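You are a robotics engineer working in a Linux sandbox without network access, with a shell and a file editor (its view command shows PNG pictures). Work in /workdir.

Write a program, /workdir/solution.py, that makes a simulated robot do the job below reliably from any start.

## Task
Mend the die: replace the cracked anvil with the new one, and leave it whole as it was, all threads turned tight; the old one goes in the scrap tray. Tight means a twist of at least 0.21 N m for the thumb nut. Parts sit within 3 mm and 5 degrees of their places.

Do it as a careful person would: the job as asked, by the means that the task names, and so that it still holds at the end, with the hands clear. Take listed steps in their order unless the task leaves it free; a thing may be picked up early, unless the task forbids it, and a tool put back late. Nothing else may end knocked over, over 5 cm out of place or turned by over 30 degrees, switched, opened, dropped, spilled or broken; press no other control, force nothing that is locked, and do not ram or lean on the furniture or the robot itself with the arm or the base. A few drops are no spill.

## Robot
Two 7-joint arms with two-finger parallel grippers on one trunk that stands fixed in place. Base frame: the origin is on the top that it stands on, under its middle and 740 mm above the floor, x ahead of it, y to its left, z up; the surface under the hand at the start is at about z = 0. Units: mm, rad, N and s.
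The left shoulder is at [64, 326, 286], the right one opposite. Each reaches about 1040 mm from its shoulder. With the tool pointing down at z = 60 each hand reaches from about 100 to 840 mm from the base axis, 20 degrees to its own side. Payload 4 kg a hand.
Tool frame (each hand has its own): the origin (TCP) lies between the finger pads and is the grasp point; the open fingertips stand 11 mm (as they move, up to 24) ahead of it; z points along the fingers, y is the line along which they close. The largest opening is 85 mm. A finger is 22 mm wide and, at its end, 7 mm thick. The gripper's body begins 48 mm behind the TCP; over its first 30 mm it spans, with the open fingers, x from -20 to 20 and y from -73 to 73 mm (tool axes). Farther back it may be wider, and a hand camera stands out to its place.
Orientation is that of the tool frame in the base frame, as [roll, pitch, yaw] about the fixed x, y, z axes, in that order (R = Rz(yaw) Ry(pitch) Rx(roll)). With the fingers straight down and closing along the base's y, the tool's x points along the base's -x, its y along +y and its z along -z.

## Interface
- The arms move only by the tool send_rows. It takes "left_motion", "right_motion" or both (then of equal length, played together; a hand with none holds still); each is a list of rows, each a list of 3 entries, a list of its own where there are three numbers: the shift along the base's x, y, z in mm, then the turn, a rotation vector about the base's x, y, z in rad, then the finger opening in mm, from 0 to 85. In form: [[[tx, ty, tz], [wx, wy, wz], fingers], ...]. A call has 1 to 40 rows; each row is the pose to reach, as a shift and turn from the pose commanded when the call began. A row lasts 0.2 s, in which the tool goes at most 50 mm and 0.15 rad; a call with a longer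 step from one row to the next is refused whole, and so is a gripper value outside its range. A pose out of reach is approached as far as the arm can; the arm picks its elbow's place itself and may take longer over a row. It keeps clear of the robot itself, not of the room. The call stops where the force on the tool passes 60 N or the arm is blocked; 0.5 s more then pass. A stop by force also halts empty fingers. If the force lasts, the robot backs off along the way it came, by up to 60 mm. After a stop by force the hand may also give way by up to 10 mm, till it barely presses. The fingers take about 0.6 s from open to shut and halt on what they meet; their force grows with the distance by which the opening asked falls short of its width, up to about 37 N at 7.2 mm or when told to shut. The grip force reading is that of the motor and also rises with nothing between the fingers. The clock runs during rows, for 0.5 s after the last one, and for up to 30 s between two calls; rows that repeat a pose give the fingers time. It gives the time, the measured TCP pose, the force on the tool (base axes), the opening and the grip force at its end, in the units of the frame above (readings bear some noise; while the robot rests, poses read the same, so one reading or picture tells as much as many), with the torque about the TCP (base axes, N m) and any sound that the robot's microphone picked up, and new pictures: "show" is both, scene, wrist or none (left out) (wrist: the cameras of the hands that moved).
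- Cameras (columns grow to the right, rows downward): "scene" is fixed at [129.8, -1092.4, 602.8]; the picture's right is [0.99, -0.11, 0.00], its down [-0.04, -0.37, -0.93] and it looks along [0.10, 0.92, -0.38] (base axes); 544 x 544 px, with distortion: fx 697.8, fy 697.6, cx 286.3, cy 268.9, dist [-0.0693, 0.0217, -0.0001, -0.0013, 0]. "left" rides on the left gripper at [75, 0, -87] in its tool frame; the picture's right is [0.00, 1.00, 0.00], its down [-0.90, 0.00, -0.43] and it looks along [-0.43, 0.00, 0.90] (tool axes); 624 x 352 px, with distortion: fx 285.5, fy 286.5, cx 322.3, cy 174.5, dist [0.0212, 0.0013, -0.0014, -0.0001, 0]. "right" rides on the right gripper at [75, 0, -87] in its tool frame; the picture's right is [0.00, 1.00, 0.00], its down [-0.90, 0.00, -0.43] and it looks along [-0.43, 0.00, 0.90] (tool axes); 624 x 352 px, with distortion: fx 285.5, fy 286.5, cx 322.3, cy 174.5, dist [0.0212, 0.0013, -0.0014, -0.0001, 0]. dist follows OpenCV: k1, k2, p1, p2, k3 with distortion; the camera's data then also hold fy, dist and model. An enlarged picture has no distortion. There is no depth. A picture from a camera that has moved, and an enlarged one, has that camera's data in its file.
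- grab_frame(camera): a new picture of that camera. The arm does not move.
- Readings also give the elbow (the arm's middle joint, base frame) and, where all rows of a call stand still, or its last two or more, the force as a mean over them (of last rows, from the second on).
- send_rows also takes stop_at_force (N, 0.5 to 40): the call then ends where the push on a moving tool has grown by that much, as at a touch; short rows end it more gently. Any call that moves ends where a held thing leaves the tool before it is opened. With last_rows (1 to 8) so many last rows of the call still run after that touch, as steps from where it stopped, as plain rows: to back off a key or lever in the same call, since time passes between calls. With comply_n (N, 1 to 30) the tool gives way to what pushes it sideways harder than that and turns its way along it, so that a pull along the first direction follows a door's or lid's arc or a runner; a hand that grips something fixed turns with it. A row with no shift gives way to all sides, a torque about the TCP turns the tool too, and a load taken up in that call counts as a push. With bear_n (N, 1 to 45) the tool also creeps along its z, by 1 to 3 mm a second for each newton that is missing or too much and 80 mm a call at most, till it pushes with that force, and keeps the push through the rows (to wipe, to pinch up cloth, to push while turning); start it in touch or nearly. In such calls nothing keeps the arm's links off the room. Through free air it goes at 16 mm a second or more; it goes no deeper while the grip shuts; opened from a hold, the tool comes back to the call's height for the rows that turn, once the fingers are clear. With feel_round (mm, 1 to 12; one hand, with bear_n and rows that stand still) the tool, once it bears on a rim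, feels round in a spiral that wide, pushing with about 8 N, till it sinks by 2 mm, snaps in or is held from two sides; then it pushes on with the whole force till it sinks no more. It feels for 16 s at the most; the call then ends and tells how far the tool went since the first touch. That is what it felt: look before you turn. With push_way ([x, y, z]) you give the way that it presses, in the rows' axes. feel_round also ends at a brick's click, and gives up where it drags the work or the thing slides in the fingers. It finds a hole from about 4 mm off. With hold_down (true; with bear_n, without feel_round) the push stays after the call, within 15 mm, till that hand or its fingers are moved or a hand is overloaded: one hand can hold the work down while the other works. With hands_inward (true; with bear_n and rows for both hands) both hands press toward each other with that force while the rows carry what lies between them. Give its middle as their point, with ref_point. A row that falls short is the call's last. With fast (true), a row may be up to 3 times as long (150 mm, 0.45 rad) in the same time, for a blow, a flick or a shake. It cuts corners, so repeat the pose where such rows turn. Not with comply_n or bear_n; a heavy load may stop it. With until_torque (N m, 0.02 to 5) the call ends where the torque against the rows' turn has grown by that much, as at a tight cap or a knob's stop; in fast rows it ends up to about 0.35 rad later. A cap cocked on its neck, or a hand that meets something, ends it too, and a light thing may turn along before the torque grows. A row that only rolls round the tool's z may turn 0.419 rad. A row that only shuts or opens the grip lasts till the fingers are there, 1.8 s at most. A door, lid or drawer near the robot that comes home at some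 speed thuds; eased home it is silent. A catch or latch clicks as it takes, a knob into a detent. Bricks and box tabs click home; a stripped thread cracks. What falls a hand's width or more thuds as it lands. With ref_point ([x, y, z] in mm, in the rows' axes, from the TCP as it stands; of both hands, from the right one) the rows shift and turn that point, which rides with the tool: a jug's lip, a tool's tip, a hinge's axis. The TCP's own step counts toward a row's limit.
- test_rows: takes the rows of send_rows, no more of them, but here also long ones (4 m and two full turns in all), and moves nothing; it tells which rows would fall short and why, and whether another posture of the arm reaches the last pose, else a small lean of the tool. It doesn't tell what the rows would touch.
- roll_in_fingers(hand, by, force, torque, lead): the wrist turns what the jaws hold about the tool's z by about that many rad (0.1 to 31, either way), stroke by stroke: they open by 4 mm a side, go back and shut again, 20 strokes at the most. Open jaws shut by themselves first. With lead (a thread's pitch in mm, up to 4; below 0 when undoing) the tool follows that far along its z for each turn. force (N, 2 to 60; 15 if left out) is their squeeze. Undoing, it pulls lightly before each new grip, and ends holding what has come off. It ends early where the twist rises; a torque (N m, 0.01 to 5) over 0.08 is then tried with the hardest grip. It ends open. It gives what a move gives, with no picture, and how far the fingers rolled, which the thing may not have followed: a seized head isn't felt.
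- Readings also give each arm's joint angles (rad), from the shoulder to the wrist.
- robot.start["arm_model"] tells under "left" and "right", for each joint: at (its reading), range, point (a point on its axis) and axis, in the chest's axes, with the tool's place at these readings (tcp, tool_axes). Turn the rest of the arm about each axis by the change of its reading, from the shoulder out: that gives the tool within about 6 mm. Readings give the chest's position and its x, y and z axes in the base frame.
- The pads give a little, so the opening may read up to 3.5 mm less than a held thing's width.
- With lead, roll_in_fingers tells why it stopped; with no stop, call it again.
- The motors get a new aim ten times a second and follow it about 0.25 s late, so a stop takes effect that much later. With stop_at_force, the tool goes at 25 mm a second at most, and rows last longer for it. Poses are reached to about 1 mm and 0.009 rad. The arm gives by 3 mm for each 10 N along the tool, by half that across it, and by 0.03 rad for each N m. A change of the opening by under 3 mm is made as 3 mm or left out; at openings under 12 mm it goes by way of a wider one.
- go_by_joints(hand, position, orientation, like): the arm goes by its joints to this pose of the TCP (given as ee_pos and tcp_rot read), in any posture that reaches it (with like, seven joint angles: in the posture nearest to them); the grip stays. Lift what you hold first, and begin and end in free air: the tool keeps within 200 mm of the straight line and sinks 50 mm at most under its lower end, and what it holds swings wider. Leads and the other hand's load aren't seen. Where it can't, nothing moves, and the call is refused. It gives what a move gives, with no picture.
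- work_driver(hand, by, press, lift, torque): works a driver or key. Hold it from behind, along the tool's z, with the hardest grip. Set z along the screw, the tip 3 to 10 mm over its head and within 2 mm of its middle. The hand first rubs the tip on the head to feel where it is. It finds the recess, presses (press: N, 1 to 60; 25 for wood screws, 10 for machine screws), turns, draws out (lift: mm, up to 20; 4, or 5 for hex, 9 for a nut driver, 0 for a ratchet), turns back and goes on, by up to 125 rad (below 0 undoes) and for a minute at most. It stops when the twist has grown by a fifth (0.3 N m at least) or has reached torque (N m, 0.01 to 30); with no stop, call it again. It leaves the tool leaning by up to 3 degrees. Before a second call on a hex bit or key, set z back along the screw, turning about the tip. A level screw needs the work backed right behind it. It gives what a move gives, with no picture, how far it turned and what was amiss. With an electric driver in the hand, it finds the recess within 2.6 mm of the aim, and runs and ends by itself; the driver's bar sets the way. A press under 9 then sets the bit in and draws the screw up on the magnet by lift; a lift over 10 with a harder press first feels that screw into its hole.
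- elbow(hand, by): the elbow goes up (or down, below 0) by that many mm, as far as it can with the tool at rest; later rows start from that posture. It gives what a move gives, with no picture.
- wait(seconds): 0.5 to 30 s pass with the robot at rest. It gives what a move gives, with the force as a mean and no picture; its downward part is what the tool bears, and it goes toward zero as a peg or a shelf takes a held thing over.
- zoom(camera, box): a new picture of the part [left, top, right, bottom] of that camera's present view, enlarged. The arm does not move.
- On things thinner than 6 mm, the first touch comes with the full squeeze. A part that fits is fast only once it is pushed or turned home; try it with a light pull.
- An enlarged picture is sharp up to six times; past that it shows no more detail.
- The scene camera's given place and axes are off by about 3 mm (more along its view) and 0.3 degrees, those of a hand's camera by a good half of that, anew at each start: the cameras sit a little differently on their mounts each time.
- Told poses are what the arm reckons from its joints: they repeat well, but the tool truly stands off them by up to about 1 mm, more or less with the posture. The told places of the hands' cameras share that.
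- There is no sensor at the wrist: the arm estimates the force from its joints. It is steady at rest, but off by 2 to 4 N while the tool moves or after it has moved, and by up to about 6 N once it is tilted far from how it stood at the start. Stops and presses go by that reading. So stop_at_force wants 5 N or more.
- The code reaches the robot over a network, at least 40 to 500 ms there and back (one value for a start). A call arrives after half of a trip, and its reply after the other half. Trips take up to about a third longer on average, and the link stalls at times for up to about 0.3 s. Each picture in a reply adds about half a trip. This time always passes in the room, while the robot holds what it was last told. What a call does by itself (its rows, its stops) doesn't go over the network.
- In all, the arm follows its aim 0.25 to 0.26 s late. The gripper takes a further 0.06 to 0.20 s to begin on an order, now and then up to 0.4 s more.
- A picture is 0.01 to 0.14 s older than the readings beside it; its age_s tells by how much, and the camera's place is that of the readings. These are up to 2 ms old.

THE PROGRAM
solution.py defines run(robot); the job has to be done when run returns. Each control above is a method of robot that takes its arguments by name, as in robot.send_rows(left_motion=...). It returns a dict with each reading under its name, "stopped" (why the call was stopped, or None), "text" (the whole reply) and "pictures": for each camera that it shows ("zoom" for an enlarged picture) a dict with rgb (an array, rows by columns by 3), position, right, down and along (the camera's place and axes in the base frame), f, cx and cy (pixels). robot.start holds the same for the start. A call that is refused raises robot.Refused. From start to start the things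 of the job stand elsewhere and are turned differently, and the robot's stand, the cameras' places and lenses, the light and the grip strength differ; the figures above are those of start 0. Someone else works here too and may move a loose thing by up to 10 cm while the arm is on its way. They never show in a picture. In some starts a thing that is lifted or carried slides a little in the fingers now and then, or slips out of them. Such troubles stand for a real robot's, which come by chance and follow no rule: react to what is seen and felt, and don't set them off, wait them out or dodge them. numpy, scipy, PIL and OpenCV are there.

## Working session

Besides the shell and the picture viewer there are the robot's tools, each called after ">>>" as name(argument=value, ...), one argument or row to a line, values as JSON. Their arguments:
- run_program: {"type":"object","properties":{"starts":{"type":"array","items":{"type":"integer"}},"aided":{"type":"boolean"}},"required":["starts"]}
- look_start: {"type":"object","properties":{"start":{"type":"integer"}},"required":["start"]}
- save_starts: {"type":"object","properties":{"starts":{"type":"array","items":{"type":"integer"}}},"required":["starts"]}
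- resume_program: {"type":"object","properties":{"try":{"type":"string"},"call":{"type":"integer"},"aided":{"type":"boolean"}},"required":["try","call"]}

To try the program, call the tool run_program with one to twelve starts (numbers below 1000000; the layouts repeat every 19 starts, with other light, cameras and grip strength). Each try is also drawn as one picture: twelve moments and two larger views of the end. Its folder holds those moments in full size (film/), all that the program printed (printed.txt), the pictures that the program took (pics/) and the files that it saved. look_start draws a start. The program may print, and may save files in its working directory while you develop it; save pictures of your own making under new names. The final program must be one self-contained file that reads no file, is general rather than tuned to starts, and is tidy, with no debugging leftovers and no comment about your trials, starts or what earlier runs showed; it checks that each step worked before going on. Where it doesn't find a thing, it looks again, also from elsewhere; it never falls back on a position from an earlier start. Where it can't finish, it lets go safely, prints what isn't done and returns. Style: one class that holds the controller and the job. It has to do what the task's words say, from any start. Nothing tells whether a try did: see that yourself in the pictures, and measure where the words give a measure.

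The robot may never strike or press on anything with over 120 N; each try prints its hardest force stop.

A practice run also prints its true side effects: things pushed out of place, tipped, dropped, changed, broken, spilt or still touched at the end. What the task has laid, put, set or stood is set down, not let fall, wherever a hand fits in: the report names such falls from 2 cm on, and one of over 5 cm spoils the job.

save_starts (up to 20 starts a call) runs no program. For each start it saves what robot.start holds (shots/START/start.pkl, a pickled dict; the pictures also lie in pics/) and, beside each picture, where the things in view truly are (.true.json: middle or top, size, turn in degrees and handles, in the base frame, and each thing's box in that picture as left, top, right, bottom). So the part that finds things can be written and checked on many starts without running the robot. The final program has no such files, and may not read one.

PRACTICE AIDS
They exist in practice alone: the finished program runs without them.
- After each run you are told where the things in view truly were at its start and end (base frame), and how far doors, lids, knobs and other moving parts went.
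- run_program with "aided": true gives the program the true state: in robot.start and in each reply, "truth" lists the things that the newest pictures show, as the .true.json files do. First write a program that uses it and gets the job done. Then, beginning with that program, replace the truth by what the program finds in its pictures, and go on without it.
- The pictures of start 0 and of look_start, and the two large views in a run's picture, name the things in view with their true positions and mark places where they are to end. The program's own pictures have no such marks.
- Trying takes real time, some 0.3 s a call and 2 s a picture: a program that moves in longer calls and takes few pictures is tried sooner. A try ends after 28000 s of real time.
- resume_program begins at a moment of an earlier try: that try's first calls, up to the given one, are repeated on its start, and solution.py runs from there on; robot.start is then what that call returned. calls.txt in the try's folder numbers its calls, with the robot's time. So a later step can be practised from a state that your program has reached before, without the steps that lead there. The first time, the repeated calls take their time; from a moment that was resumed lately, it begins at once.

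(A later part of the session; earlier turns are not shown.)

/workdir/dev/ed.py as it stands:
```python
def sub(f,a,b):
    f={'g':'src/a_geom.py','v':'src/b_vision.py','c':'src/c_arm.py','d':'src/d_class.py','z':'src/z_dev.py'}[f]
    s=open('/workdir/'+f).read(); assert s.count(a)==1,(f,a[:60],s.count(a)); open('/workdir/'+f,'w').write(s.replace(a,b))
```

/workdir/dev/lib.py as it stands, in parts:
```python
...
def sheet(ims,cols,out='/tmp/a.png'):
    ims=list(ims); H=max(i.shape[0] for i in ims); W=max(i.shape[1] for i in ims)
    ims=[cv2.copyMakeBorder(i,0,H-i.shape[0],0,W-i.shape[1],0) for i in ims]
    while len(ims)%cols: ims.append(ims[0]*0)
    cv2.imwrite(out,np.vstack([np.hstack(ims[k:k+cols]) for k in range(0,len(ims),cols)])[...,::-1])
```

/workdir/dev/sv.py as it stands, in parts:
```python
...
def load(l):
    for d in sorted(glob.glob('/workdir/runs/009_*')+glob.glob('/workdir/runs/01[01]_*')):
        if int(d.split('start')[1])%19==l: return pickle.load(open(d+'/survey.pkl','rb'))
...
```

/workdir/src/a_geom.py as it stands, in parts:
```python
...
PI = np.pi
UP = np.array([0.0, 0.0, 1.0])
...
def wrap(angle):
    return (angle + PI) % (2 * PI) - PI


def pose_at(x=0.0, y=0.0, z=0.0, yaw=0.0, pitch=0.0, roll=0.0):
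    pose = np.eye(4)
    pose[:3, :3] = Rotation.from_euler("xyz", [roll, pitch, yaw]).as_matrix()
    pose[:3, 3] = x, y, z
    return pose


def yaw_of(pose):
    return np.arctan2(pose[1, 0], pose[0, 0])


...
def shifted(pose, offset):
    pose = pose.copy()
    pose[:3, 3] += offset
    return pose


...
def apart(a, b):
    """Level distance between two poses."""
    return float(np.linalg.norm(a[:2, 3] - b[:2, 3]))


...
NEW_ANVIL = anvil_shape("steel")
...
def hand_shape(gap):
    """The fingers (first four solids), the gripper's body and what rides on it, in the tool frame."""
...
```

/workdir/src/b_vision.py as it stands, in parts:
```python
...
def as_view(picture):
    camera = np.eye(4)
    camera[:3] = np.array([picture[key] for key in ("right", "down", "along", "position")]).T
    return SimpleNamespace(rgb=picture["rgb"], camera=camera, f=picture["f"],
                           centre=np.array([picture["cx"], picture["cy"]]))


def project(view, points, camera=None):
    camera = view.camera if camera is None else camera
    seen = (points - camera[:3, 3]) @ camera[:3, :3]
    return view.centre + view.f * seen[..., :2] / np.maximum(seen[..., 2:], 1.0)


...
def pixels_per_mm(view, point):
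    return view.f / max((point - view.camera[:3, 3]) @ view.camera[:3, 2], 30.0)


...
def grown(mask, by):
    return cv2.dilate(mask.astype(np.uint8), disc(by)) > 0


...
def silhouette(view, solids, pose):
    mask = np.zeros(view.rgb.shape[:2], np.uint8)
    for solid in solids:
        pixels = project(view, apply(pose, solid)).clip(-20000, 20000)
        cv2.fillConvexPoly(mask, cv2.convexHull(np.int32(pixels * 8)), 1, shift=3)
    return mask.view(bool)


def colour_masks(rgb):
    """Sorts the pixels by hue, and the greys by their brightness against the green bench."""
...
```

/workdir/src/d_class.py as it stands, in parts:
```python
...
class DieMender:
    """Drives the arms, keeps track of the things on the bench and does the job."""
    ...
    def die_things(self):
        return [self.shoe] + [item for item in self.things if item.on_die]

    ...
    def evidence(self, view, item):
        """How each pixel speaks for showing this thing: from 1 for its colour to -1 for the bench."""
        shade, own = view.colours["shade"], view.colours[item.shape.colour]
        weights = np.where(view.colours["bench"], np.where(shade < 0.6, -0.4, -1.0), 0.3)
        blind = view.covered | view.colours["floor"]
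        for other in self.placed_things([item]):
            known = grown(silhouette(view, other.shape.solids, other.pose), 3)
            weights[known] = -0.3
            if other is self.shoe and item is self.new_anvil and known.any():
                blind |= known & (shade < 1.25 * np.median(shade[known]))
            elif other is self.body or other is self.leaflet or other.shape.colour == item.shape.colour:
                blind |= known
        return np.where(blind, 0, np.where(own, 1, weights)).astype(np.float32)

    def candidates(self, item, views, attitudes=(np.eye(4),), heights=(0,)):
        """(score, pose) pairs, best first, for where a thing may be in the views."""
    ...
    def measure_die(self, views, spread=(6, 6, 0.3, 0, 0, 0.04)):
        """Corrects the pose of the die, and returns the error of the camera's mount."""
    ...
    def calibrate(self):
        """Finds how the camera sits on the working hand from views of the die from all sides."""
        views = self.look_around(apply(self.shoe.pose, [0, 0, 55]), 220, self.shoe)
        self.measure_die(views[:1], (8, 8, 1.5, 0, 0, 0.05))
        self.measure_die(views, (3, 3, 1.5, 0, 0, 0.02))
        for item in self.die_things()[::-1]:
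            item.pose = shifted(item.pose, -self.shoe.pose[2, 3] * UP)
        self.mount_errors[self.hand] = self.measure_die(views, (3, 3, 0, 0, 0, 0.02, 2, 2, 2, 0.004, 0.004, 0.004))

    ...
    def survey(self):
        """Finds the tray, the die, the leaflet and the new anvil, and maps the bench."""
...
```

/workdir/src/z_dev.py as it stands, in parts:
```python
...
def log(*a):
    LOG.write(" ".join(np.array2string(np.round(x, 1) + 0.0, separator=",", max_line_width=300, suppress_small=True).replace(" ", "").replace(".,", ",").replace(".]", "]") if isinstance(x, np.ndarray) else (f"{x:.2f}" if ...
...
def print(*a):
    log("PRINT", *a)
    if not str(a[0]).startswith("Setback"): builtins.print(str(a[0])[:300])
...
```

```bash
cd /workdir; cat src/z_dev.py; cat dev/build.sh dev/ed.py dev/lg.sh dev/ms.py dev/lib.py dev/sv.py dev/t1.py
```

```text
# ======================= DEV ONLY
import traceback, pickle, time, builtins, os, json, random, glob
CFG = json.load(open("/workdir/dev/cfg.json"))
LOG = open("log.txt", "w")
def log(*a):
    LOG.write(" ".join(np.array2string(np.round(x, 1) + 0.0, separator=",", max_line_width=300, suppress_small=True).replace(" ", "").replace(".,", ",").replace(".]", "]") if isinstance(x, np.ndarray) else (f"{x:.2f}" if isinstance(x, float) else str(x)) for x in a) + "\n"); LOG.flush()
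def brief(p):
    return None if p is None else np.r_[p[:3, 3], np.degrees([yaw_of(p), min(tilt_of(p), 999) if p[2, 2] > -0.5 or abs(p[2, 3]) < 0 else tilt_of(p)])]
def mid(item, p=None):
    p = item.pose if p is None else p
    return None if p is None else np.r_[apply(p, item.shape.middle), np.degrees([yaw_of(p), tilt_of(p)])]
class Spy:
    def __init__(s, robot):
        s.r = robot; s.start = robot.start; s.Refused = robot.Refused; s.n = 0; s.truth = None; s.t = 0
    def __getattr__(s, name):
        def call(**k):
            s.n += 1
            try: r = getattr(s.r, name)(**k)
            except s.Refused as e:
                log("REFUSED", name, e); raise
            if r.get("truth"): s.truth = r["truth"]
            s.t = r.get("time_s", s.t)
            if name == "test_rows" and "fall short" in r["text"]: log("#", s.n, "test_rows:", r["text"][:160].replace("\n", " "))
            return r
        return call
FIELDS = "lenses hand aims openings mount_errors grip width free clutter".split()
class Dev(DieMender):
    pics = 0; drop_at = None; stepno = 0; skip = 0; drops = 0; quiet = False
    def command(self, control, ends_at=None, **k):
        key = self.hand + "_motion"
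        if control == "send_rows" and self.held and self.drop_at is not None and "bear_n" not in k:
            n = max(0, int((self.drop_at - self.robot.t) / 0.2))
            if n < len(k[key]):
                rows = [list(r) for r in k[key][:n + 3]]
                for r in rows[n:]: r[2] = self.width + 6
                self.drop_at = None; self.drops += 1; log("CHAOS drop", self.held.name, mid(self.held))
                self.robot.send_rows(**{key: rows + rows[-1:]})
                self.command("send_rows", None, **{key: [[[0, 0, 0], [0, 0, 0], 0]]})
                return "chaos"
        try:
            return super().command(control, ends_at, **k)
        finally:
            r, h = self.reading, self.hand
            extra = [l[:120] for l in r["text"].split("\n") if not l.startswith(("left", "right", "chest", "time_s"))]
            extra = ["TOUCH" if "force on the tool changed" in l else l for l in extra]
            log("#", self.robot.n, f"t{r['time_s']:.0f}", h[0], control[:4].replace("send", ""), len(k.get(key, [])), k.get("stop_at_force", ""), np.r_[self.tool()[:3, 3], np.degrees([yaw_of(self.tool()), lean_of(self.tool())])], "F", np.array(r[h + "_ft_force"]), "g", round(self.gap, 1), *extra)
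    def lift(self):
        if CFG.get("chaos") and self.reading[self.hand + "_finger_gap"] > 3 and self.lifted != (self.stepno, self.held.name):
            self.lifted = (self.stepno, self.held.name); self.drop_at = None
            if self.rng.random() < CFG["chaos"] and any(w in self.held.name for w in CFG.get("only", [""])):
                self.drop_at = self.robot.t + self.rng.uniform(*CFG.get("when", (1.5, 6)))
        super().lift()
    lifted = None
    def back_off(self):
        self.drop_at = None; super().back_off()
    def look(self, item=None):
        v = super().look(item); Dev.pics += 1; v.id = Dev.pics
        pickle.dump(dict(rgb=v.rgb, camera=v.camera, f=v.f, centre=v.centre, tool=self.tool(), gap=self.gap, zoomed=item is not None, held=self.held and self.held.name, truth=self.robot.truth, poses={t.name: t.pose for t in self.things}, on_die=[t.name for t in self.things if t.on_die]), open(f"v{v.id:03d}.pkl", "wb"))
        return v
    def true_of(self, item):
        key = {"die": "die shoe", "new anvil": "anvil", "leaflet": "die leaflet"}.get(item.name, item.name.rstrip(" 12").replace("spring", "die spring"))
        c = [t for t in self.robot.truth or [] if t["name"] == key and "tilt" in t]
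        at = item.last_seen if item.pose is None else item.pose[:3, 3]
        c.sort(key=lambda t: np.hypot(*(np.array(t["centre"][:2]) - at[:2])))
        return "".join(f"true[{','.join(str(int(x)) for x in (*t['centre'], t['yaw'], t['tilt']))}]" for t in c[:1])
    def draw(self, v, items, motion, text):
        im = v.rgb.copy(); im[v.fingers] //= 2
        for it in items:
            if it.pose is None: continue
            cs, _ = cv2.findContours(silhouette(v, it.shape.solids, motion @ it.pose).astype(np.uint8), cv2.RETR_EXTERNAL, cv2.CHAIN_APPROX_SIMPLE)
            cv2.drawContours(im, cs, -1, (0, 255, 255), 1)
            if it.shape.rim_points is not None:
                for u, w in project(v, apply(motion @ it.pose, it.shape.rim_points)):
                    if 0 <= u < im.shape[1] - 1 and 0 <= w < im.shape[0] - 1: cv2.circle(im, (int(round(u * 8)), int(round(w * 8))), 8, (255, 0, 255), -1, shift=3)
        cv2.putText(im, f"{v.id} {items[0].name} {text}", (4, 14), 0, 0.5, (255, 255, 255))
        cv2.imwrite(f"m{v.id:03d}.jpg", im[..., ::-1])
    def match(self, views, items, spread, axes=np.eye(3)):
        share, motion, mount = super().match(views, items, spread, axes)
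        if self.quiet: self.notes.append(f"{share:.2f}/{np.degrees(tilt_of(items[0].pose)):.0f}")
        else:
            log("MEAS", [v.id for v in views], items[0].name, float(share), mid(items[0], motion @ items[0].pose), self.true_of(items[0]), *(("mount", mount[:3], np.degrees(mount[3:]) * 10) if mount.any() else ()))
            self.draw(views[-1], items, motion, f"{share:.2f}")
        return share, motion, mount
    def measure_grip(self):
        g = self.grip; ok = super().measure_grip(); log("GRIP", self.held.name, ok, self.grip[:3, 3] - g[:3, 3], float(np.degrees(pitch_of(self.grip) - pitch_of(g)))); return ok
    def candidates(self, item, views, *a, **k):
        t0 = time.process_time(); f = super().candidates(item, views, *a, **k); self.views = views
        log("CAND", [v.id for v in views], item.name, *[x for s, p in f[:1] for x in (float(s), mid(item, p))], [f"{s:.2f}/{np.degrees(tilt_of(p)):.0f}" for s, p in f[1:5]], self.true_of(item), f"{time.process_time()-t0:.0f}s")
        return f
    def spot(self, item, views):
        ok = super().spot(item, views)
        for v in views: self.draw(v, [item], np.eye(4), "spot")
        return ok
    def inspect(self, part):
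        if not part.doubtful: return
        self.use(self.nearest_hand(part.pose[:3, 3])); self.quiet = True; self.notes = []; self.views = []
        try: super().inspect(part)
        finally:
            self.quiet = False; log("INSP", part.name, mid(part), self.true_of(part), "on_die" * part.on_die, *self.notes)
            for v in self.views: self.draw(v, [part], np.eye(4), "inspect")
    def grasps(self, part, onward, hands):
        t0 = time.process_time(); g = super().grasps(part, onward, hands)
        log("GRASP", part.name, len(g), *[x for o in g[:1] for x in (o.hand, float(o.cost), o.hold.width, "direct" * bool(o.direct), "lean", round(np.degrees(lean_of(part.pose @ o.hold.tool))), "swing", round(np.degrees(lean_of(o.hold.tool))))], f"{time.process_time()-t0:.0f}s"); return g
    def persist(self, step, *parts):
        self.stepno += 1
        if self.stepno < self.skip: return True
        log("STEP", self.stepno, step.__name__, *[p.name for p in parts], "#", self.robot.n, f"t{self.robot.t:.0f}")
        st = {k: getattr(self, k) for k in FIELDS}; st["things"] = [{k: v for k, v in vars(t).items() if k != "shape"} for t in self.things]
        st["clutter"] = self.clutter.astype(np.uint16); st["n"] = self.robot.n; st["lenses"] = {h: self.lenses[h] for h in SIDES}
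        import gzip; pickle.dump(st, gzip.open(f"st{self.stepno:02d}.pkl", "wb"))
        if self.stepno > CFG.get("last", 99): return False
        return super().persist(step, *parts)
def print(*a):
    log("PRINT", *a)
    if not str(a[0]).startswith("Setback"): builtins.print(str(a[0])[:300])
def run(robot):
    spy = Spy(robot); st = None
    if CFG.get("resume"):
        import gzip; r, k = CFG["resume"]; st = pickle.load(gzip.open(f"/workdir/runs/{r}/st{k:02d}.pkl"))
        spy.start = dict(robot.start, pictures=st["lenses"]); spy.n = st["n"]; spy.t = robot.start["time_s"]
    d = Dev(spy); d.rng = random.Random(str(robot.start["left_ee_pos"]) + str(robot.start["pictures"].get("scene", {}).get("f") if robot.start.get("pictures") else 0) + str(CFG.get("seed", 0)))
    if st:
        for key in FIELDS: setattr(d, key, st[key])
        d.clutter = d.clutter.astype(np.float32); d.skip = k
        for t, v in zip(d.things, st["things"]): vars(t).update(v)
    try: d.mend()
    except Exception: log(traceback.format_exc()); builtins.print(traceback.format_exc()[-300:])
    log("END", spy.t, spy.n, f"cpu {time.process_time():.0f}")
#!/bin/bash
# build.sh dev|final ['{cfg json}']
cd /workdir/src
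echo "${2:-{\}}" > ../dev/cfg.json
if [ "$1" = final ]; then cat a_geom.py b_vision.py c_arm.py d_class.py > ../solution.py
else cat a_geom.py b_vision.py c_arm.py d_class.py z_dev.py | sed "s|^CFG = json.load.*|CFG = json.loads('''$(cat ../dev/cfg.json)''')|" > ../solution.py; fi
python -m py_compile ../solution.py && wc -l ../solution.py
def sub(f,a,b):
    f={'g':'src/a_geom.py','v':'src/b_vision.py','c':'src/c_arm.py','d':'src/d_class.py','z':'src/z_dev.py'}[f]
    s=open('/workdir/'+f).read(); assert s.count(a)==1,(f,a[:60],s.count(a)); open('/workdir/'+f,'w').write(s.replace(a,b))
#!/bin/bash
# lg.sh RUN 'from' 'to' : compact log
sed -n "/$2/,/${3:-ZZZZ}/p" /workdir/runs/$1/log.txt | sed -e 's/ err \[[^]]*\]//' -e 's/ q3,7 [^ ]*//' -e 's/stopped in row \([0-9]*\) (.* hand): the force on the tool changed.*/TOUCH\1/' -e 's/-0\.\]/0]/g' -e 's/ T [-0-9.]*//' -e 's/ [0-9.]*s$//' -e 's/^ *//' -e 's/ send//' | cut -c1-${W:-200}
# ms.py RUNGLOB cols ids... -> /tmp/a.png (overlay jpg if there, else raw view)
import sys,glob,pickle,os,cv2,numpy as np
run=sorted(glob.glob(f'/workdir/runs/{sys.argv[1]}'))[-1]; cols=int(sys.argv[2]); ids=[]
for a in sys.argv[3:]:
    ids+=range(int(a.split('-')[0]),int(a.split('-')[-1])+1)
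ims=[]
for i in ids:
    if os.path.exists(f'{run}/m{i:03d}.jpg'): im=cv2.imread(f'{run}/m{i:03d}.jpg')
    elif os.path.exists(f'{run}/v{i:03d}.pkl'): im=pickle.load(open(f'{run}/v{i:03d}.pkl','rb'))['rgb'][...,::-1].copy(); cv2.putText(im,str(i),(4,14),0,.5,(255,255,255))
    else: continue
    im=cv2.copyMakeBorder(im[:352,:624],0,max(0,352-im.shape[0]),0,max(0,624-im.shape[1]),0)
    ims.append(im if cols<=3 else cv2.resize(im,None,fx=3/cols,fy=3/cols,interpolation=cv2.INTER_AREA))
while len(ims)%cols: ims.append(ims[0]*0)
cv2.imwrite('/tmp/a.png',np.vstack([np.hstack(ims[k:k+cols]) for k in range(0,len(ims),cols)]))
import sys,glob,pickle,time,re
src=''.join(open(f'/workdir/src/{f}.py').read() for f in('a_geom','b_vision','c_arm','d_class'))
exec(src)
def rundir(g): return sorted(glob.glob(f'/workdir/runs/{g}'))[-1]
def lv(g,i):
    v=SimpleNamespace(**pickle.load(open(f'{rundir(g)}/v{i:03d}.pkl','rb'))); v.fine=v.rgb.astype(np.float32); v.colours=colour_masks(v.rgb); v.id=i
    v.fingers=grown(silhouette(v,hand_shape(round(v.gap)).solids[:4],v.tool),1.8*pixels_per_mm(v,v.tool[:3,3])); v.covered=v.fingers; return v
def sheet(ims,cols,out='/tmp/a.png'):
    ims=list(ims); H=max(i.shape[0] for i in ims); W=max(i.shape[1] for i in ims)
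    ims=[cv2.copyMakeBorder(i,0,H-i.shape[0],0,W-i.shape[1],0) for i in ims]
    while len(ims)%cols: ims.append(ims[0]*0)
    cv2.imwrite(out,np.vstack([np.hstack(ims[k:k+cols]) for k in range(0,len(ims),cols)])[...,::-1])
import sys,glob,pickle
from PIL import Image, ImageDraw
def load(l):
    for d in sorted(glob.glob('/workdir/runs/009_*')+glob.glob('/workdir/runs/01[01]_*')):
        if int(d.split('start')[1])%19==l: return pickle.load(open(d+'/survey.pkl','rb'))
if __name__=='__main__':
    ls=[int(a) for a in sys.argv[1:]]
    W=Image.new('RGB',(624*3,352*((4*len(ls)+2)//3))); k=0
    for l in ls:
        for v in load(l)['views'][:4]:
            i=Image.fromarray(v['rgb']); ImageDraw.Draw(i).text((3,3),f"{l} {v['hand']}",fill=(255,0,255)); W.paste(i,(k%3*624,k//3*352)); k+=1
    W.save('/tmp/a.png')
from ov import *
def mk2(p):
    v=mk(p); v.colours=colour_masks(v.rgb); v.fine=v.rgb.astype(np.float32)
    tool=pose_at(*p['pos'],p['rot'][2],p['rot'][1],p['rot'][0]); v.hand=grown(silhouette(v,hand_shape(85).solids[:4],tool),5); return v
if __name__=='__main__':
  for l in range(19):
    d=load(l); T={t['name']:t for t in d['truth'] if 'centre' in t}; V=[mk2(p) for p in d['views'][:4]]
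    known=[(ROBOT_BODY,np.eye(4))]; out=[]; t0=time.time()
    def hid(): return [v.hand|grown(np.any([silhouette(v,s.solids,p) for s,p in known],0),3) for v in V]
    for name,form,att in(('scrap tray',TRAY,np.eye(4)),('die shoe',PUNCH,pose_at(z=56)),('die leaflet',LEAFLET,np.eye(4)),('anvil',NEW_ANVIL,np.eye(4))):
        h=hid()
        h=[a|v.colours['floor'] for a,v in zip(h,V)]
        f=sorted(match_silhouette(V,h,form,att),key=lambda a:-a[0])
        if not f: out.append(name+' NONE'); continue
        q,p=f[0]; known.append((form,p))
        if form is PUNCH: known.append((SHOE,shifted(p,-56*UP)))
        others=[a for a,b in f[1:] if apart(b,p)>25]
        if name=='anvil': out.append(str([(round(float(a),2),int(b[0,3]),int(b[1,3])) for a,b in f[1:] if apart(b,p)>25 and a>.4][::4]))
        if name in T:
            e=p[:2,3]-T[name]['centre'][:2]; m=1 if form is LEAFLET else 2; ey=np.degrees(wrap(m*(yaw_of(p)-np.radians(T[name]['yaw'])))/m)
            out.append(f"{name[-5:]} {q:.2f}/{max(others+[0]):.2f} e{np.hypot(*e):.0f},{ey:.0f}")
        else: out.append(f"{name[-5:]} {q:.2f}/{max(others+[0]):.2f} @{p[0,3]:.0f},{p[1,3]:.0f}")
    print(l,' | '.join(out),f"{time.time()-t0:.1f}s")
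```

```bash
cd /workdir/dev; cat > t4.py <<'E'
from lib import *
import sv
class Fake:
    Refused=Exception
    def __init__(s):
        s.start={f'{h}_{k}':v for h in('left','right') for k,v in(('ee_pos',[400,0,300]),('tcp_rot',[PI,0,0]),('finger_gap',85))}; s.start['pictures']={}
def mk(p):
    v=as_view(p); v.colours=colour_masks(v.rgb); v.fine=v.rgb.astype(np.float32)
    tool=pose_at(*p['pos'],*p['rot'][::-1]); v.fingers=grown(silhouette(v,hand_shape(85).solids[:4],tool),1.8*pixels_per_mm(v,tool[:3,3])); v.covered=v.fingers.copy(); return v
def surveyed(l,verbose=True):
    d=sv.load(l); T={t['name']:t for t in d['truth'] if 'centre' in t}; V=[mk(p) for p in d['views'][:4]]
    m=DieMender(Fake()); n=[0]; log=[]
    def ov(a): n[0]+=1; return list(V) if n[0]==1 else []
    m.overview=ov; m.use=lambda h:setattr(m,'hand',h)
    oc=m.candidates
    def cand(item,*a,**k):
        f=oc(item,*a,**k); oth=[s for s,p in f[1:] if apart(p,f[0][1])>25]
        log.append(f"{item.name[:5]} {f[0][0] if f else 0:.2f}/{max(oth+[0]):.2f}"); return f
    m.candidates=cand
    t0=time.time(); m.survey(); out=[]
    for name,it in(('scrap tray',m.tray),('die shoe',m.shoe),('die leaflet',m.leaflet),('anvil',m.new_anvil)):
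        if it.pose is None: out.append('NONE'); continue
        if name in T:
            e=it.pose[:2,3]-T[name]['centre'][:2]; k=1 if it is m.leaflet else 2; ey=np.degrees(wrap(k*(yaw_of(it.pose)-np.radians(T[name]['yaw'])))/k)
            out.append(f"e{np.hypot(*e):.0f},{ey:.0f}")
        else: out.append(f"@{it.pose[0,3]:.0f},{it.pose[1,3]:.0f}")
    if verbose: print(l,n[0],' '.join(log[:4]),'|',*out,m.hand,f"clut{(m.clutter>0).sum()} {time.time()-t0:.1f}s")
    return m,V,T
if __name__=='__main__':
    for l in map(int,sys.argv[1:]) if sys.argv[1:] else range(19): surveyed(l)
E
time python t4.py
```

```text
0 1 scrap 0.87/0.44 punch 0.80/0.00 leafl 0.90/0.57 new a 0.73/0.65 | e4,0 e3,-1 e2,-1 e260,16 right clut2023 2.7s
1 1 scrap 0.85/0.43 punch 0.81/0.00 leafl 0.86/0.32 new a 0.69/0.58 | e1,0 e1,-0 e1,-0 e3,8 right clut4910 2.9s
2 1 scrap 0.79/0.48 punch 0.83/0.00 leafl 0.89/0.64 new a 0.79/0.76 | @39,-148 e2,0 e1,-0 e232,4 left clut5794 3.0s
3 1 scrap 0.82/0.44 punch 0.78/0.00 leafl 0.89/0.63 new a 0.78/0.69 | e2,1 e2,1 e4,1 e262,88 right clut1373 3.1s
4 1 scrap 0.85/0.36 punch 0.70/0.00 leafl 0.89/0.00 new a 0.69/0.55 | @156,-118 e1,-2 e6,0 e3,1 right clut1018 2.8s
5 1 scrap 0.83/0.42 punch 0.74/0.00 leafl 0.89/0.52 new a 0.75/0.63 | e5,-1 e2,1 e3,0 e5,3 right clut961 3.0s
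6 1 scrap 0.87/0.43 punch 0.77/0.00 leafl 0.82/0.40 new a 0.80/0.40 | e4,0 e5,-0 e3,-0 e4,-2 left clut1490 3.2s
7 1 scrap 0.81/0.45 punch 0.83/0.00 leafl 0.92/0.64 new a 0.82/0.44 | e1,-1 e1,0 e4,1 e2,-0 right clut4798 3.6s
8 1 scrap 0.88/0.42 punch 0.78/0.00 leafl 0.88/0.40 new a 0.83/0.56 | e2,-1 e3,0 e2,-0 e3,-0 left clut5083 3.9s
9 1 scrap 0.86/0.45 punch 0.81/0.00 leafl 0.89/0.61 new a 0.74/0.45 | e1,0 e2,0 e3,0 e2,2 right clut2020 3.1s
10 1 scrap 0.81/0.46 punch 0.78/0.00 leafl 0.88/0.00 new a 0.76/0.69 | e1,0 e1,-0 e7,0 e179,78 right clut1354 3.4s
11 1 scrap 0.86/0.44 punch 0.81/0.00 leafl 0.84/0.00 new a 0.82/0.00 | e2,0 e1,0 e5,-0 e1,-3 left clut3029 3.0s
12 1 scrap 0.94/0.39 punch 0.76/0.00 leafl 0.87/0.52 new a 0.78/0.67 | e1,1 e1,0 e3,-0 e2,-1 right clut15637 3.0s
13 1 scrap 0.72/0.34 punch 0.71/0.00 leafl 0.82/0.41 new a 0.66/0.42 | @946,-57 e3,-0 e2,1 e0,2 right clut1687 2.9s
14 1 scrap 0.90/0.47 punch 0.82/0.00 leafl 0.83/0.54 new a 0.76/0.73 | e0,0 e2,0 e1,1 e1,0 left clut36092 3.3s
15 1 scrap 0.83/0.43 punch 0.80/0.00 leafl 0.89/0.59 new a 0.79/0.45 | e3,-0 e2,0 e8,0 e4,-0 right clut5008 3.1s
16 1 scrap 0.73/0.44 punch 0.79/0.00 leafl 0.83/0.00 new a 0.61/0.00 | @915,-157 e1,1 e3,0 e5,1 right clut1639 2.6s
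17 1 scrap 0.74/0.42 punch 0.77/0.00 leafl 0.80/0.50 new a 0.61/0.47 | @861,-133 e3,-0 e4,-1 e8,2 right clut1480 2.6s
18 1 scrap 0.88/0.48 punch 0.83/0.00 leafl 0.77/0.46 new a 0.81/0.74 | e3,-1 e1,-0 e2,0 e158,-6 right clut2085 2.6s
real	1m0.292s
user	1m8.787s
sys	0m0.705s
```

```bash
cd /workdir/dev; cat > t5.py <<'E'
from t4 import *
ims=[]
for l in map(int,sys.argv[1:]):
    m,V,T=surveyed(l)
    m.new_anvil.pose=None; m.clutter[:]=0
    f=m.candidates(m.new_anvil,V)
    seen=[]
    for s,p in f:
        if all(apart(p,q)>25 for _,q in seen): seen.append((s,p))
    print([(round(float(s),2),int(p[0,3]),int(p[1,3])) for s,p in seen],T['anvil']['centre'])
    for v in V[1::2]:
        im=v.rgb.copy()
        for s,p in seen:
            cs,_=cv2.findContours(grown(silhouette(v,NEW_ANVIL.solids,p),3).astype(np.uint8),0,1); cv2.drawContours(im,cs,-1,(255,0,255),1)
            u=project(v,p[:3,3]).astype(int); cv2.putText(im,f"{s:.2f}",(u[0]+15,u[1]),0,.4,(255,255,0))
        ims.append(im)
sheet(ims,2)
E
python t5.py 0 2 18
```

```text
0 1 scrap 0.87/0.44 punch 0.80/0.00 leafl 0.90/0.57 new a 0.73/0.65 | e4,0 e3,-1 e2,-1 e260,16 right clut2023 2.6s
[(0.73, 303, 140), (0.65, 98, -25)] [104.0, -27.0, 14.0]
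2 1 scrap 0.79/0.48 punch 0.83/0.00 leafl 0.89/0.64 new a 0.79/0.76 | @39,-148 e2,0 e1,-0 e232,4 left clut5794 2.9s
[(0.79, 347, 18), (0.76, 291, -208)] [294.0, -207.0, 14.0]
18 1 scrap 0.88/0.48 punch 0.83/0.00 leafl 0.77/0.46 new a 0.81/0.74 | e3,-1 e1,-0 e2,0 e158,-6 right clut2085 2.6s
[(0.81, 487, -120), (0.74, 630, -45), (0.63, 350, -44)] [627.0, -48.0, 14.0]
```

View /tmp/a.png

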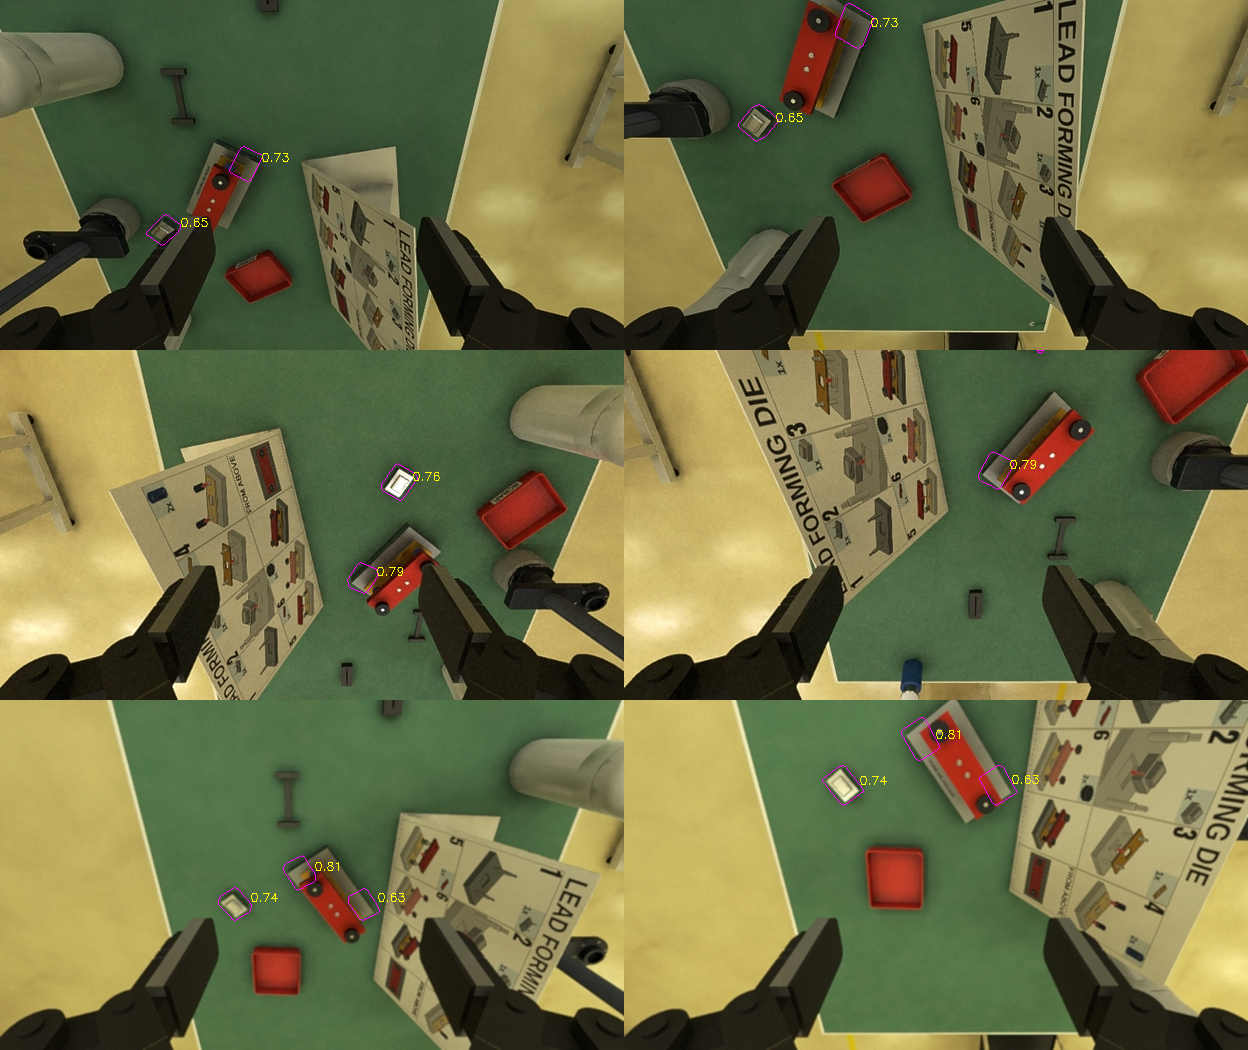

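```bash
cd /workdir/dev; python - <<'E'
exec(open('ed.py').read())
sub('d','if other is self.shoe and item is self.new_anvil and known.any():','if other is self.shoe and item is self.new_anvil and known.any() and not self.stripper.on_die:')
E
python t4.py | cut -d' ' -f1,9-
```

```text
0 new a 0.65/0.00 | e4,0 e3,-1 e2,-1 e6,-2 right clut1814 2.3s
1 new a 0.74/0.39 | e1,0 e1,-0 e1,-0 e2,2 right clut4910 2.6s
2 new a 0.76/0.00 | @39,-148 e2,0 e1,-0 e3,0 left clut5515 2.9s
3 new a 0.58/0.00 | e2,1 e2,1 e4,1 e3,-2 right clut1162 2.7s
4 new a 0.69/0.00 | @156,-118 e1,-2 e6,0 e3,1 right clut1018 2.1s
5 new a 0.75/0.31 | e5,-1 e2,1 e3,0 e5,3 right clut961 2.6s
6 new a 0.80/0.31 | e4,0 e5,-0 e3,-0 e4,-2 left clut1490 2.5s
7 new a 0.83/0.32 | e1,-1 e1,0 e4,1 e2,-0 right clut4798 3.3s
8 new a 0.83/0.37 | e2,-1 e3,0 e2,-0 e3,-0 left clut5083 3.3s
9 new a 0.74/0.00 | e1,0 e2,0 e3,0 e2,2 right clut2020 2.7s
10 new a 0.56/0.00 | e1,0 e1,-0 e7,0 e5,1 right clut1184 3.1s
11 new a 0.82/0.00 | e2,0 e1,0 e5,-0 e1,-3 left clut3029 3.1s
12 new a 0.78/0.29 | e1,1 e1,0 e3,-0 e2,-1 right clut15637 3.0s
13 new a 0.66/0.00 | @946,-57 e3,-0 e2,1 e0,2 right clut1687 2.8s
14 new a 0.76/0.00 | e0,0 e2,0 e1,1 e1,0 left clut36092 3.1s
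15 new a 0.79/0.00 | e3,-0 e2,0 e8,0 e4,-0 right clut5008 2.9s
16 new a 0.61/0.00 | @915,-157 e1,1 e3,0 e5,1 right clut1639 2.7s
17 new a 0.61/0.00 | @861,-133 e3,-0 e4,-1 e8,2 right clut1480 2.3s
18 new a 0.74/0.00 | e3,-1 e1,-0 e2,0 e4,-2 right clut1875 2.6s
```

```bash
cd /workdir/dev; grep -n "GRIP\|STEP" ../runs/016_start6/log.txt | head -60; python - <<'E'
import pickle,glob
v=pickle.load(open('/workdir/runs/016_start6/v030.pkl','rb')); print(v.keys())
E
```

```text
14:STEP calibrate # 14
24:STEP take_off thumb nut 2 # 26
65:  GRIP [-1.3,-0.12,26.48] 0.07
72:STEP take_off thumb nut 1 # 81
111:  GRIP [-0.26,0.07,27.] -0.04
118:STEP take_off punch plate # 130
136:  GRIP [0.,0.13,33.14] 0.29
143:STEP take_off spring 2 # 171
152:  GRIP [-2.72,-0.16,37.08] 2.15
159:STEP take_off spring 1 # 190
171:  GRIP [-2.61,0.11,36.92] 2.30
178:STEP take_off stripper plate # 218
187:  GRIP [0.15,0.21,21.48] 0.36
194:STEP scrap cracked anvil # 237
205:  GRIP [0.15,0.09,31.7] 1.57
212:STEP put_on new anvil # 258
223:  GRIP [0.11,-0.26,33.26] -0.27
233:  GRIP [-0.26,-0.22,33.63] -0.18
243:  GRIP [-0.19,0.2,33.37] -0.36
253:  GRIP [0.01,0.07,33.31] -0.26
263:  GRIP [0.14,0.12,33.13] -0.22
275:STEP put_on stripper plate # 324
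286:  GRIP [-0.46,0.25,21.9] 0.02
299:STEP put_on spring 1 # 351
310:  GRIP [0.29,-0.29,36.14] -0.10
336:  GRIP [0.48,-0.44,38.24] 0.06
349:STEP put_on spring 2 # 407
360:  GRIP [-2.15,-0.03,37.3] 2.11
375:STEP put_on punch plate # 436
386:  GRIP [0.39,0.09,34.63] 0.21
399:STEP put_on thumb nut 1 # 463
410:  GRIP [0.04,-0.03,26.44] 0.15
422:STEP tighten thumb nut 1 # 489
462:STEP put_on thumb nut 2 # 530
473:  GRIP [-0.88,-0.22,26.6] 0.16
485:STEP tighten thumb nut 2 # 556
dict_keys(['rgb', 'camera', 'f', 'centre', 'tool', 'gap', 'held', 'truth', 'poses', 'on_die'])
```

```bash
cd /workdir; dev/build.sh dev; python -m pyflakes solution.py 2>/dev/null | head
```

```text
1628 ../solution.py
```

>>> run_program(
  starts=[6,0],
  aided=true,
)

```text
start 6: the program ran to its end; ended at 484 s after 268 calls; force stops 0; side effects: none; picture: runs/018_start6/film.png
truly, at the start (base frame, mm): die shoe middle [583.0, 89.0, 50.0], turned 139.0 degrees; anvil middle [439.0, -55.0, 14.0], turned 63.0 degrees; stripper plate middle [583.0, 89.0, 37.0], turned 139.0 degrees; die spring middle [630.0, 48.0, 56.0], turned 139.0 degrees; die spring middle [537.0, 130.0, 56.0], turned 139.0 degrees; punch plate middle [583.0, 89.0, 71.0], turned 139.0 degrees; thumb nut middle [630.0, 48.0, 94.0], turned 139.0 degrees; thumb nut middle [537.0, 130.0, 94.0], turned 139.0 degrees; cracked anvil middle [583.0, 89.0, 29.0], turned 139.0 degrees; scrap tray inside top [263.0, 153.0, 4.0], turned -148.0 degrees; die leaflet middle [550.0, -286.0, 133.0], turned -169.0 degrees; scrap tray middle [263.0, 153.0, 14.0], turned -148.0 degrees
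truly, at the end (base frame, mm): die shoe middle [583.0, 89.0, 50.0], turned 139.0 degrees; anvil middle [439.0, -55.0, 14.0], turned 63.0 degrees; stripper plate middle [583.0, 89.0, 37.0], turned 139.0 degrees; die spring middle [630.0, 48.0, 56.0], turned 139.0 degrees; die spring middle [537.0, 130.0, 56.0], turned 139.0 degrees; punch plate middle [583.0, 89.0, 71.0], turned 139.0 degrees; thumb nut middle [630.0, 48.0, 94.0], turned 139.0 degrees; thumb nut middle [537.0, 130.0, 94.0], turned 139.0 degrees; cracked anvil middle [583.0, 89.0, 29.0], turned 139.0 degrees; scrap tray inside top [263.0, 153.0, 4.0], turned -148.0 degrees
Not done: find the things, take off the thumb nut 2, take off the thumb nut 1, take off the punch plate, take off the spring 2, take off the spring 1, take off the stripper plate, scrap the cracked anvil, put on the new anvil, put on the stripper plate, put on the spring 1, put on the spring 2, put

start 0: the program ran to its end; ended at 491 s after 268 calls; force stops 0; side effects: none; picture: runs/018_start0/film.png
truly, at the start (base frame, mm): die shoe middle [253.0, 86.0, 50.0], turned -118.0 degrees; anvil middle [104.0, -27.0, 14.0], turned 45.0 degrees; stripper plate middle [253.0, 86.0, 37.0], turned -118.0 degrees; die spring middle [282.0, 141.0, 56.0], turned -118.0 degrees; die spring middle [224.0, 31.0, 56.0], turned -118.0 degrees; punch plate middle [253.0, 86.0, 71.0], turned -118.0 degrees; thumb nut middle [282.0, 141.0, 94.0], turned -118.0 degrees; thumb nut middle [224.0, 31.0, 94.0], turned -118.0 degrees; cracked anvil middle [253.0, 86.0, 29.0], turned -118.0 degrees; scrap tray inside top [309.0, -168.0, 4.0], turned -150.0 degrees; die leaflet middle [551.0, -49.0, 133.0], turned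 -80.0 degrees; scrap tray middle [309.0, -168.0, 14.0], turned -150.0 degrees; stripper rest middle [195.0, 270.0, 6.0], turned -90.0 degrees; card block middle [370.0, 450.0, 7.0], turned -178.0 degrees
truly, at the end (base frame, mm): die shoe middle [253.0, 86.0, 50.0], turned -118.0 degrees; anvil middle [104.0, -27.0, 14.0], turned 45.0 degrees; stripper plate middle [253.0, 86.0, 37.0], turned -118.0 degrees; die spring middle [282.0, 141.0, 56.0], turned -118.0 degrees; die spring middle [224.0, 31.0, 56.0], turned -118.0 degrees; punch plate middle [253.0, 86.0, 71.0], turned -118.0 degrees; thumb nut middle [282.0, 141.0, 94.0], turned -118.0 degrees; thumb nut middle [224.0, 31.0, 94.0], turned -118.0 degrees; cracked anvil middle [253.0, 86.0, 29.0], turned -118.0 degrees; scrap tray inside top [309.0, -168.0, 4.0], turned -150.0 degrees; card block middle [370.0, 450.0, 7.0], turned -178.0 degrees; alcohol dispenser middle [530.0, 670.0, 46.0], turned 176.0 degrees
Not done: find the things, take off the thumb nut 2, take off the thumb nut 1, take off the punch plate, take off the spring 2, take off the spring 1, take off the stripper plate, scrap the cracked anvil, put on the new anvil, put on the stripper plate, put on the spring 1, put on the spring 2, put
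```

```bash
cd /workdir; head -c 3500 runs/018_start6/log.txt; grep PRINT runs/018_start0/log.txt | cut -c1-100
```

```text
STEP 1 survey # 0 t0
# 1 t1 l  2  [476.5,261.1,420.2,-179.9,0.2] F [0.8,-0.5,-1.2] g 85.20
# 2 t2 r  3  [366.5,-85,420.5,-179.9,0.1] F [0.3,-0.7,-1.6] g 85.20
# 3 t16 l go_b 0  [449.9,299.5,460,89.9,0.2] F [-0.1,-0.3,-1.2] g 85.20
# 4 t28 r go_b 0  [450.1,-299.4,460,-89.9,0.2] F [-0.8,0.8,-0.9] g 85.20
# 6 t31 l  8  [450.2,49.9,459.8,89.9,0.2] F [-0.5,0.9,-0.2] g 85.20
# 8 t34 l  8  [450.1,300.3,460.3,89.9,0.1] F [-1.4,-1,0.9] g 85.20
# 10 t36 r  8  [449.7,-49.7,460.1,-89.9,0.2] F [0.3,-1.6,-0.3] g 85.20
# 12 t39 r  8  [449.5,-300.8,459.5,-89.9,0.2] F [0,0.2,-0.7] g 85.20
CAND [1, 2, 3, 4] scrap tray 0.88 [262.8,153.2,14,30,0] ['0.88/0', '0.76/0', '0.76/0', '0.45/0']  1s
CAND [1, 2, 3, 4] punch plate 0.79 [583.5,89.3,71,-41.9,0] ['0.79/0', '0.79/0', '0.79/0'] true[583,89,71,139,0] 1s
CAND [1, 2, 3, 4] leaflet 0.79 [549.7,-285.2,132.5,-168.6,0] ['0.79/0', '0.62/0', '0.42/0'] true[550,-286,133,-169,0] 1s
CAND [1, 2, 3, 4] new anvil 0.81 [438.8,-55.5,13.5,62.1,0] ['0.81/0', '0.66/0', '0.66/0'] true[439,-55,14,63,0] 1s
# 14 t47 r  13  [401.4,-517.5,440,-28.8,0.2] F [0.6,0.3,-0.9] g 85.20
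# 16 t51 l  14  [577.3,108.8,166.1,107.2,0.1] F [-0.6,-0.2,0.9] g 85.20
# 19 t55 l  16  [601.7,96.8,166.2,21.3,0.2] F [-0.8,1.3,0.9] g 85.20
# 22 t60 l  17  [589.9,71.2,166.8,-70.4,0.2] F [-0.2,0.7,0.1] g 85.20
# 25 t64 l  16  [565,81.7,167,-156.5,0.3] F [0.9,-0.5,-0.6] g 85.20
MEAS [5] die 0.92 [582.3,90.4,51.5,-41.1,0] true[583,89,50,139,0]
MEAS [5, 6, 7, 8] die 0.48 [583,89.2,48.4,-41.1,0] true[583,89,50,139,0]
PRINT Setback: the die is not where it was.
# 27 t66 l  1  [565,81.8,166.8,-156.4,0.3] F [1,-0.4,-0.7] g 85.20
# 28 t68 l  6 20 [565.6,81.7,196.9,-156.4,0.3] F [-0.8,-0.2,-0.8] g 85.20
# 30 t70 l  6  [499.5,55.1,220,-157.7,0.4] F [0.9,-0.1,-0.7] g 85.20
# 33 t75 l  16  [588.1,13.8,219.9,-71.8,0.4] F [-0.9,-0.1,0.4] g 85.20
# 36 t80 l  17  [633.1,106,219.9,19.9,0.4] F [-1.8,0.2,-0.1] g 85.20
# 39 t84 l  16  [546.1,150.8,220,105.7,0.2] F [0.3,0.4,-0.3] g 85.20
# 41 t86 l  6  [546.2,151,419.9,105.7,0.2] F [-0.7,0.9,0] g 85.20
# 42 t87 r  1  [401.6,-517.2,440.2,-28.9,0.2] F [0.7,0.3,-0.9] g 85.20
# 43 t93 r go_b 0  [450.3,-299.5,460,-89.7,0.1] F [0.4,-1.9,0.6] g 85.20
# 44 t96 l go_b 0  [449.8,300,460.3,89.9,0.1] F [-0.5,0.4,0.6] g 85.20
# 46 t98 l  8  [449.9,49.8,459.1,89.9,0.2] F [-0.4,0.7,1.3] g 85.20
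# 48 t102 l  8  [450.4,299.3,460,89.9,0.1] F [-0.2,-0.3,-0.5] g 85.20
# 50 t104 r  8  [449.9,-49.7,460.1,-89.9,0.2] F [-0.1,-1.4,-1.5] g 85.20
# 52 t108 r  8  [450.3,-299.1,460.2,-89.9,0.1] F [-0.1,-0.9,-1.5] g 85.20
CAND [13, 14, 15, 16] scrap tray 0.88 [262.6,153,14,31.4,0] ['0.88/0', '0.76/0', '0.76/0']  0s
CAND [13, 14, 15, 16] punch plate 0.72 [583.8,89.2,71,139.3,0] ['0.72/0', '0.72/0', '0.72/0'] true[583,89,71,139,0] 1s
CAND [13, 14, 15, 16] leaflet 0.79 [553.7,-285.3,132.5,-169.1,0] ['0.79/0', '0.61/0', '0.42/0'] true[550,-286,133,-169,0] 0s
CAND [13, 14, 15, 16] new anvil 0.80 [438.9,-55.5,13.5,60,0] ['0.80/0', '0.67/0', '0.67/0'] true[439,-55,14,63,0] 1s
# 54 t114 r  13  [402,-517.1,439.5,-29,0.4] F [1,1.1,1] g 85.20
# 56 t119 l  14  [578.4,109,166.4,107.3,0.1] F [0.5,0.6,-0.5] g 85.20
# 59 t123 l  16  [602.7,96.7,166.3,21.1,0.2] F [-1,0.4,0.5] g 85.20
# 62 t128 l  17  [591,71.6,166.4,-70.5,0.2] F [-1.1,-0.5,-0.1] g 85.20
# 65 t133 l  16  [565.8,81.7,166.7,-156.4,0.2] F [-0.1,-0.4,-0.6] g 85.20
MEAS [17] die 0.92 [582.3,90.2,51.5,138.9,0] true[583,89,50,139,0]
MEAS [17, 18, 19, 20] die 0.46 [583.5,88.6,48.5,138.9,0] true[583,89,50,139,0]
PRIPRINT Setback: the die is not where it was.
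PRINT Setback: the die is not where it was.
PRINT Setback: the die is not where it was.
PRINT Setback: the die is not where it was.
PRINT Setback: the die is not where it was.
PRINT Setback: the die is not where it was.
PRINT Setback: the die is not where it was.
PRINT Not done: find the things, take off the thumb nut 2, take off the thumb nut 1, take off the pu
```

```bash
cd /workdir; grep -n "def calibrate" -A22 dev/old/d_class.py; grep -h "mount" runs/016_*/log.txt | cut -c1-220
```

```text
320:    def calibrate(self):
321-        """Finds how the camera sits on the working hand from views of the die from all sides."""
322-        views = []
323-        for twist in np.array([2.3, 0.8, -0.8, -2.3]) * (1 if self.twist() > 0 else -1):
324-            if self.peer(apply(self.shoe.pose, [0, 0, 55]), 220, twist):
325-                views.append(self.look(self.shoe))
326-                if not self.measure_die(views[-1:], (6, 6, 1.5, 0, 0, 0.04)):
327-                    self.search(self.shoe)
328-                    raise RuntimeError("the die was not where it had been")
329-        self.place_die(shifted(self.shoe.pose, -self.shoe.pose[2, 3] * UP))
330-        if len(views) < 2 or not self.measure_die(views, (3, 3, 0, 0, 0, 0.02, 2, 2, 2, 0.004, 0.004, 0.004)):
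331-            raise RuntimeError("the views of the die don't agree")
332-
333-    def map_bench(self, views):
334-        """Notes where the bench is bare, and how high the unknown things on it may stand."""
335-        def seen(height, masks):
336-            places = level(MAP_PLACES.reshape(-1, 2), height)
337-            return np.any([sample(mask, project(view, places)) for view, mask in zip(views, masks)],
338-                          axis=0).reshape(self.free.shape)
339-
340-        other = [opened(~view.colours["bench"] & ~self.hidden_in(view)) for view in views]
341-        green = [view.colours["bench"] & ~view.covered for view in views]
342-        bare = seen(0, green)
  MEAS [5, 6, 7, 8] die True 0.84 d [1.36,1.42,0.] [0.,0.,-0.1] mount [0.54,1.47,0.84] [0.01,0.1,0.14] -> [510.39,95.46,0.,-100.81,-0.] true [(510, 95, 0, -101, 0)] 0.6s
  MEAS [5, 6, 7, 8] die True 0.82 d [-2.44,-0.84,0.] [0.,0.,-0.05] mount [-2.24,-1.91,-0.1] [-0.04,0.1,-0.] -> [418.02,-200.36,0.,-130.91,-0.] true [(418, -200, 0, 49, 0)] 0.6s
  MEAS [5, 6, 7, 8] die True 0.89 d [1.52,1.26,0.] [0.,0.,-0.02] mount [0.3,0.95,1.68] [-0.11,0.07,0.02] -> [583.38,88.68,0.,138.91,-0.] true [(583, 89, 0, 139, 0)] 0.1s
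  MEAS [5, 6, 7, 8] die True 0.92 d [-1.61,0.38,0.] [0.,0.,-0.03] mount [0.13,-1.43,-1.56] [-0.09,-0.03,0.] -> [474.27,-57.62,0.,-93.24,-0.] true [(475, -58, 0, 87, 0)] 0.1s
  MEAS [5, 6, 7, 8] die True 0.86 d [1.65,1.45,0.] [0.,0.,-0.02] mount [0.55,0.21,3.19] [-0.17,0.04,-0.04] -> [601.46,116.23,0.,101.23,-0.] true [(601, 117, 0, 101, 0)] 0.1s
  MEAS [5, 6, 7, 8] die True 0.89 d [-0.9,-1.22,0.] [0.,0.,-0.02] mount [-0.69,-1.37,0.36] [-0.03,-0.04,0.02] -> [311.31,91.02,0.,111.,-0.] true [(311, 91, 0, -69, 0)] 0.1s
```

```bash
cd /workdir/dev; python - <<'E'
exec(open('ed.py').read())
sub('d','''        self.measure_die(views[:1], (8, 8, 1.5, 0, 0, 0.05))
        self.measure_die(views, (3, 3, 1.5, 0, 0, 0.02))
        for item in self.die_things()[::-1]:
            item.pose = shifted(item.pose, -self.shoe.pose[2, 3] * UP)
''','''        places = []
        for view in views:
            self.measure_die([view], (6, 6, 1.5, 0, 0, 0.04))
            places.append(self.shoe.pose[:3, 3] * (1, 1, 0))
        for item in self.die_things()[::-1]:
            item.pose = shifted(item.pose, np.mean(places, axis=0) - self.shoe.pose[:3, 3])
''')
sub('z','builtins.print(str(a[0])[:300])','builtins.print(str(a[0])[:70])')
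E
./build.sh dev
```

```text
1630 ../solution.py
```

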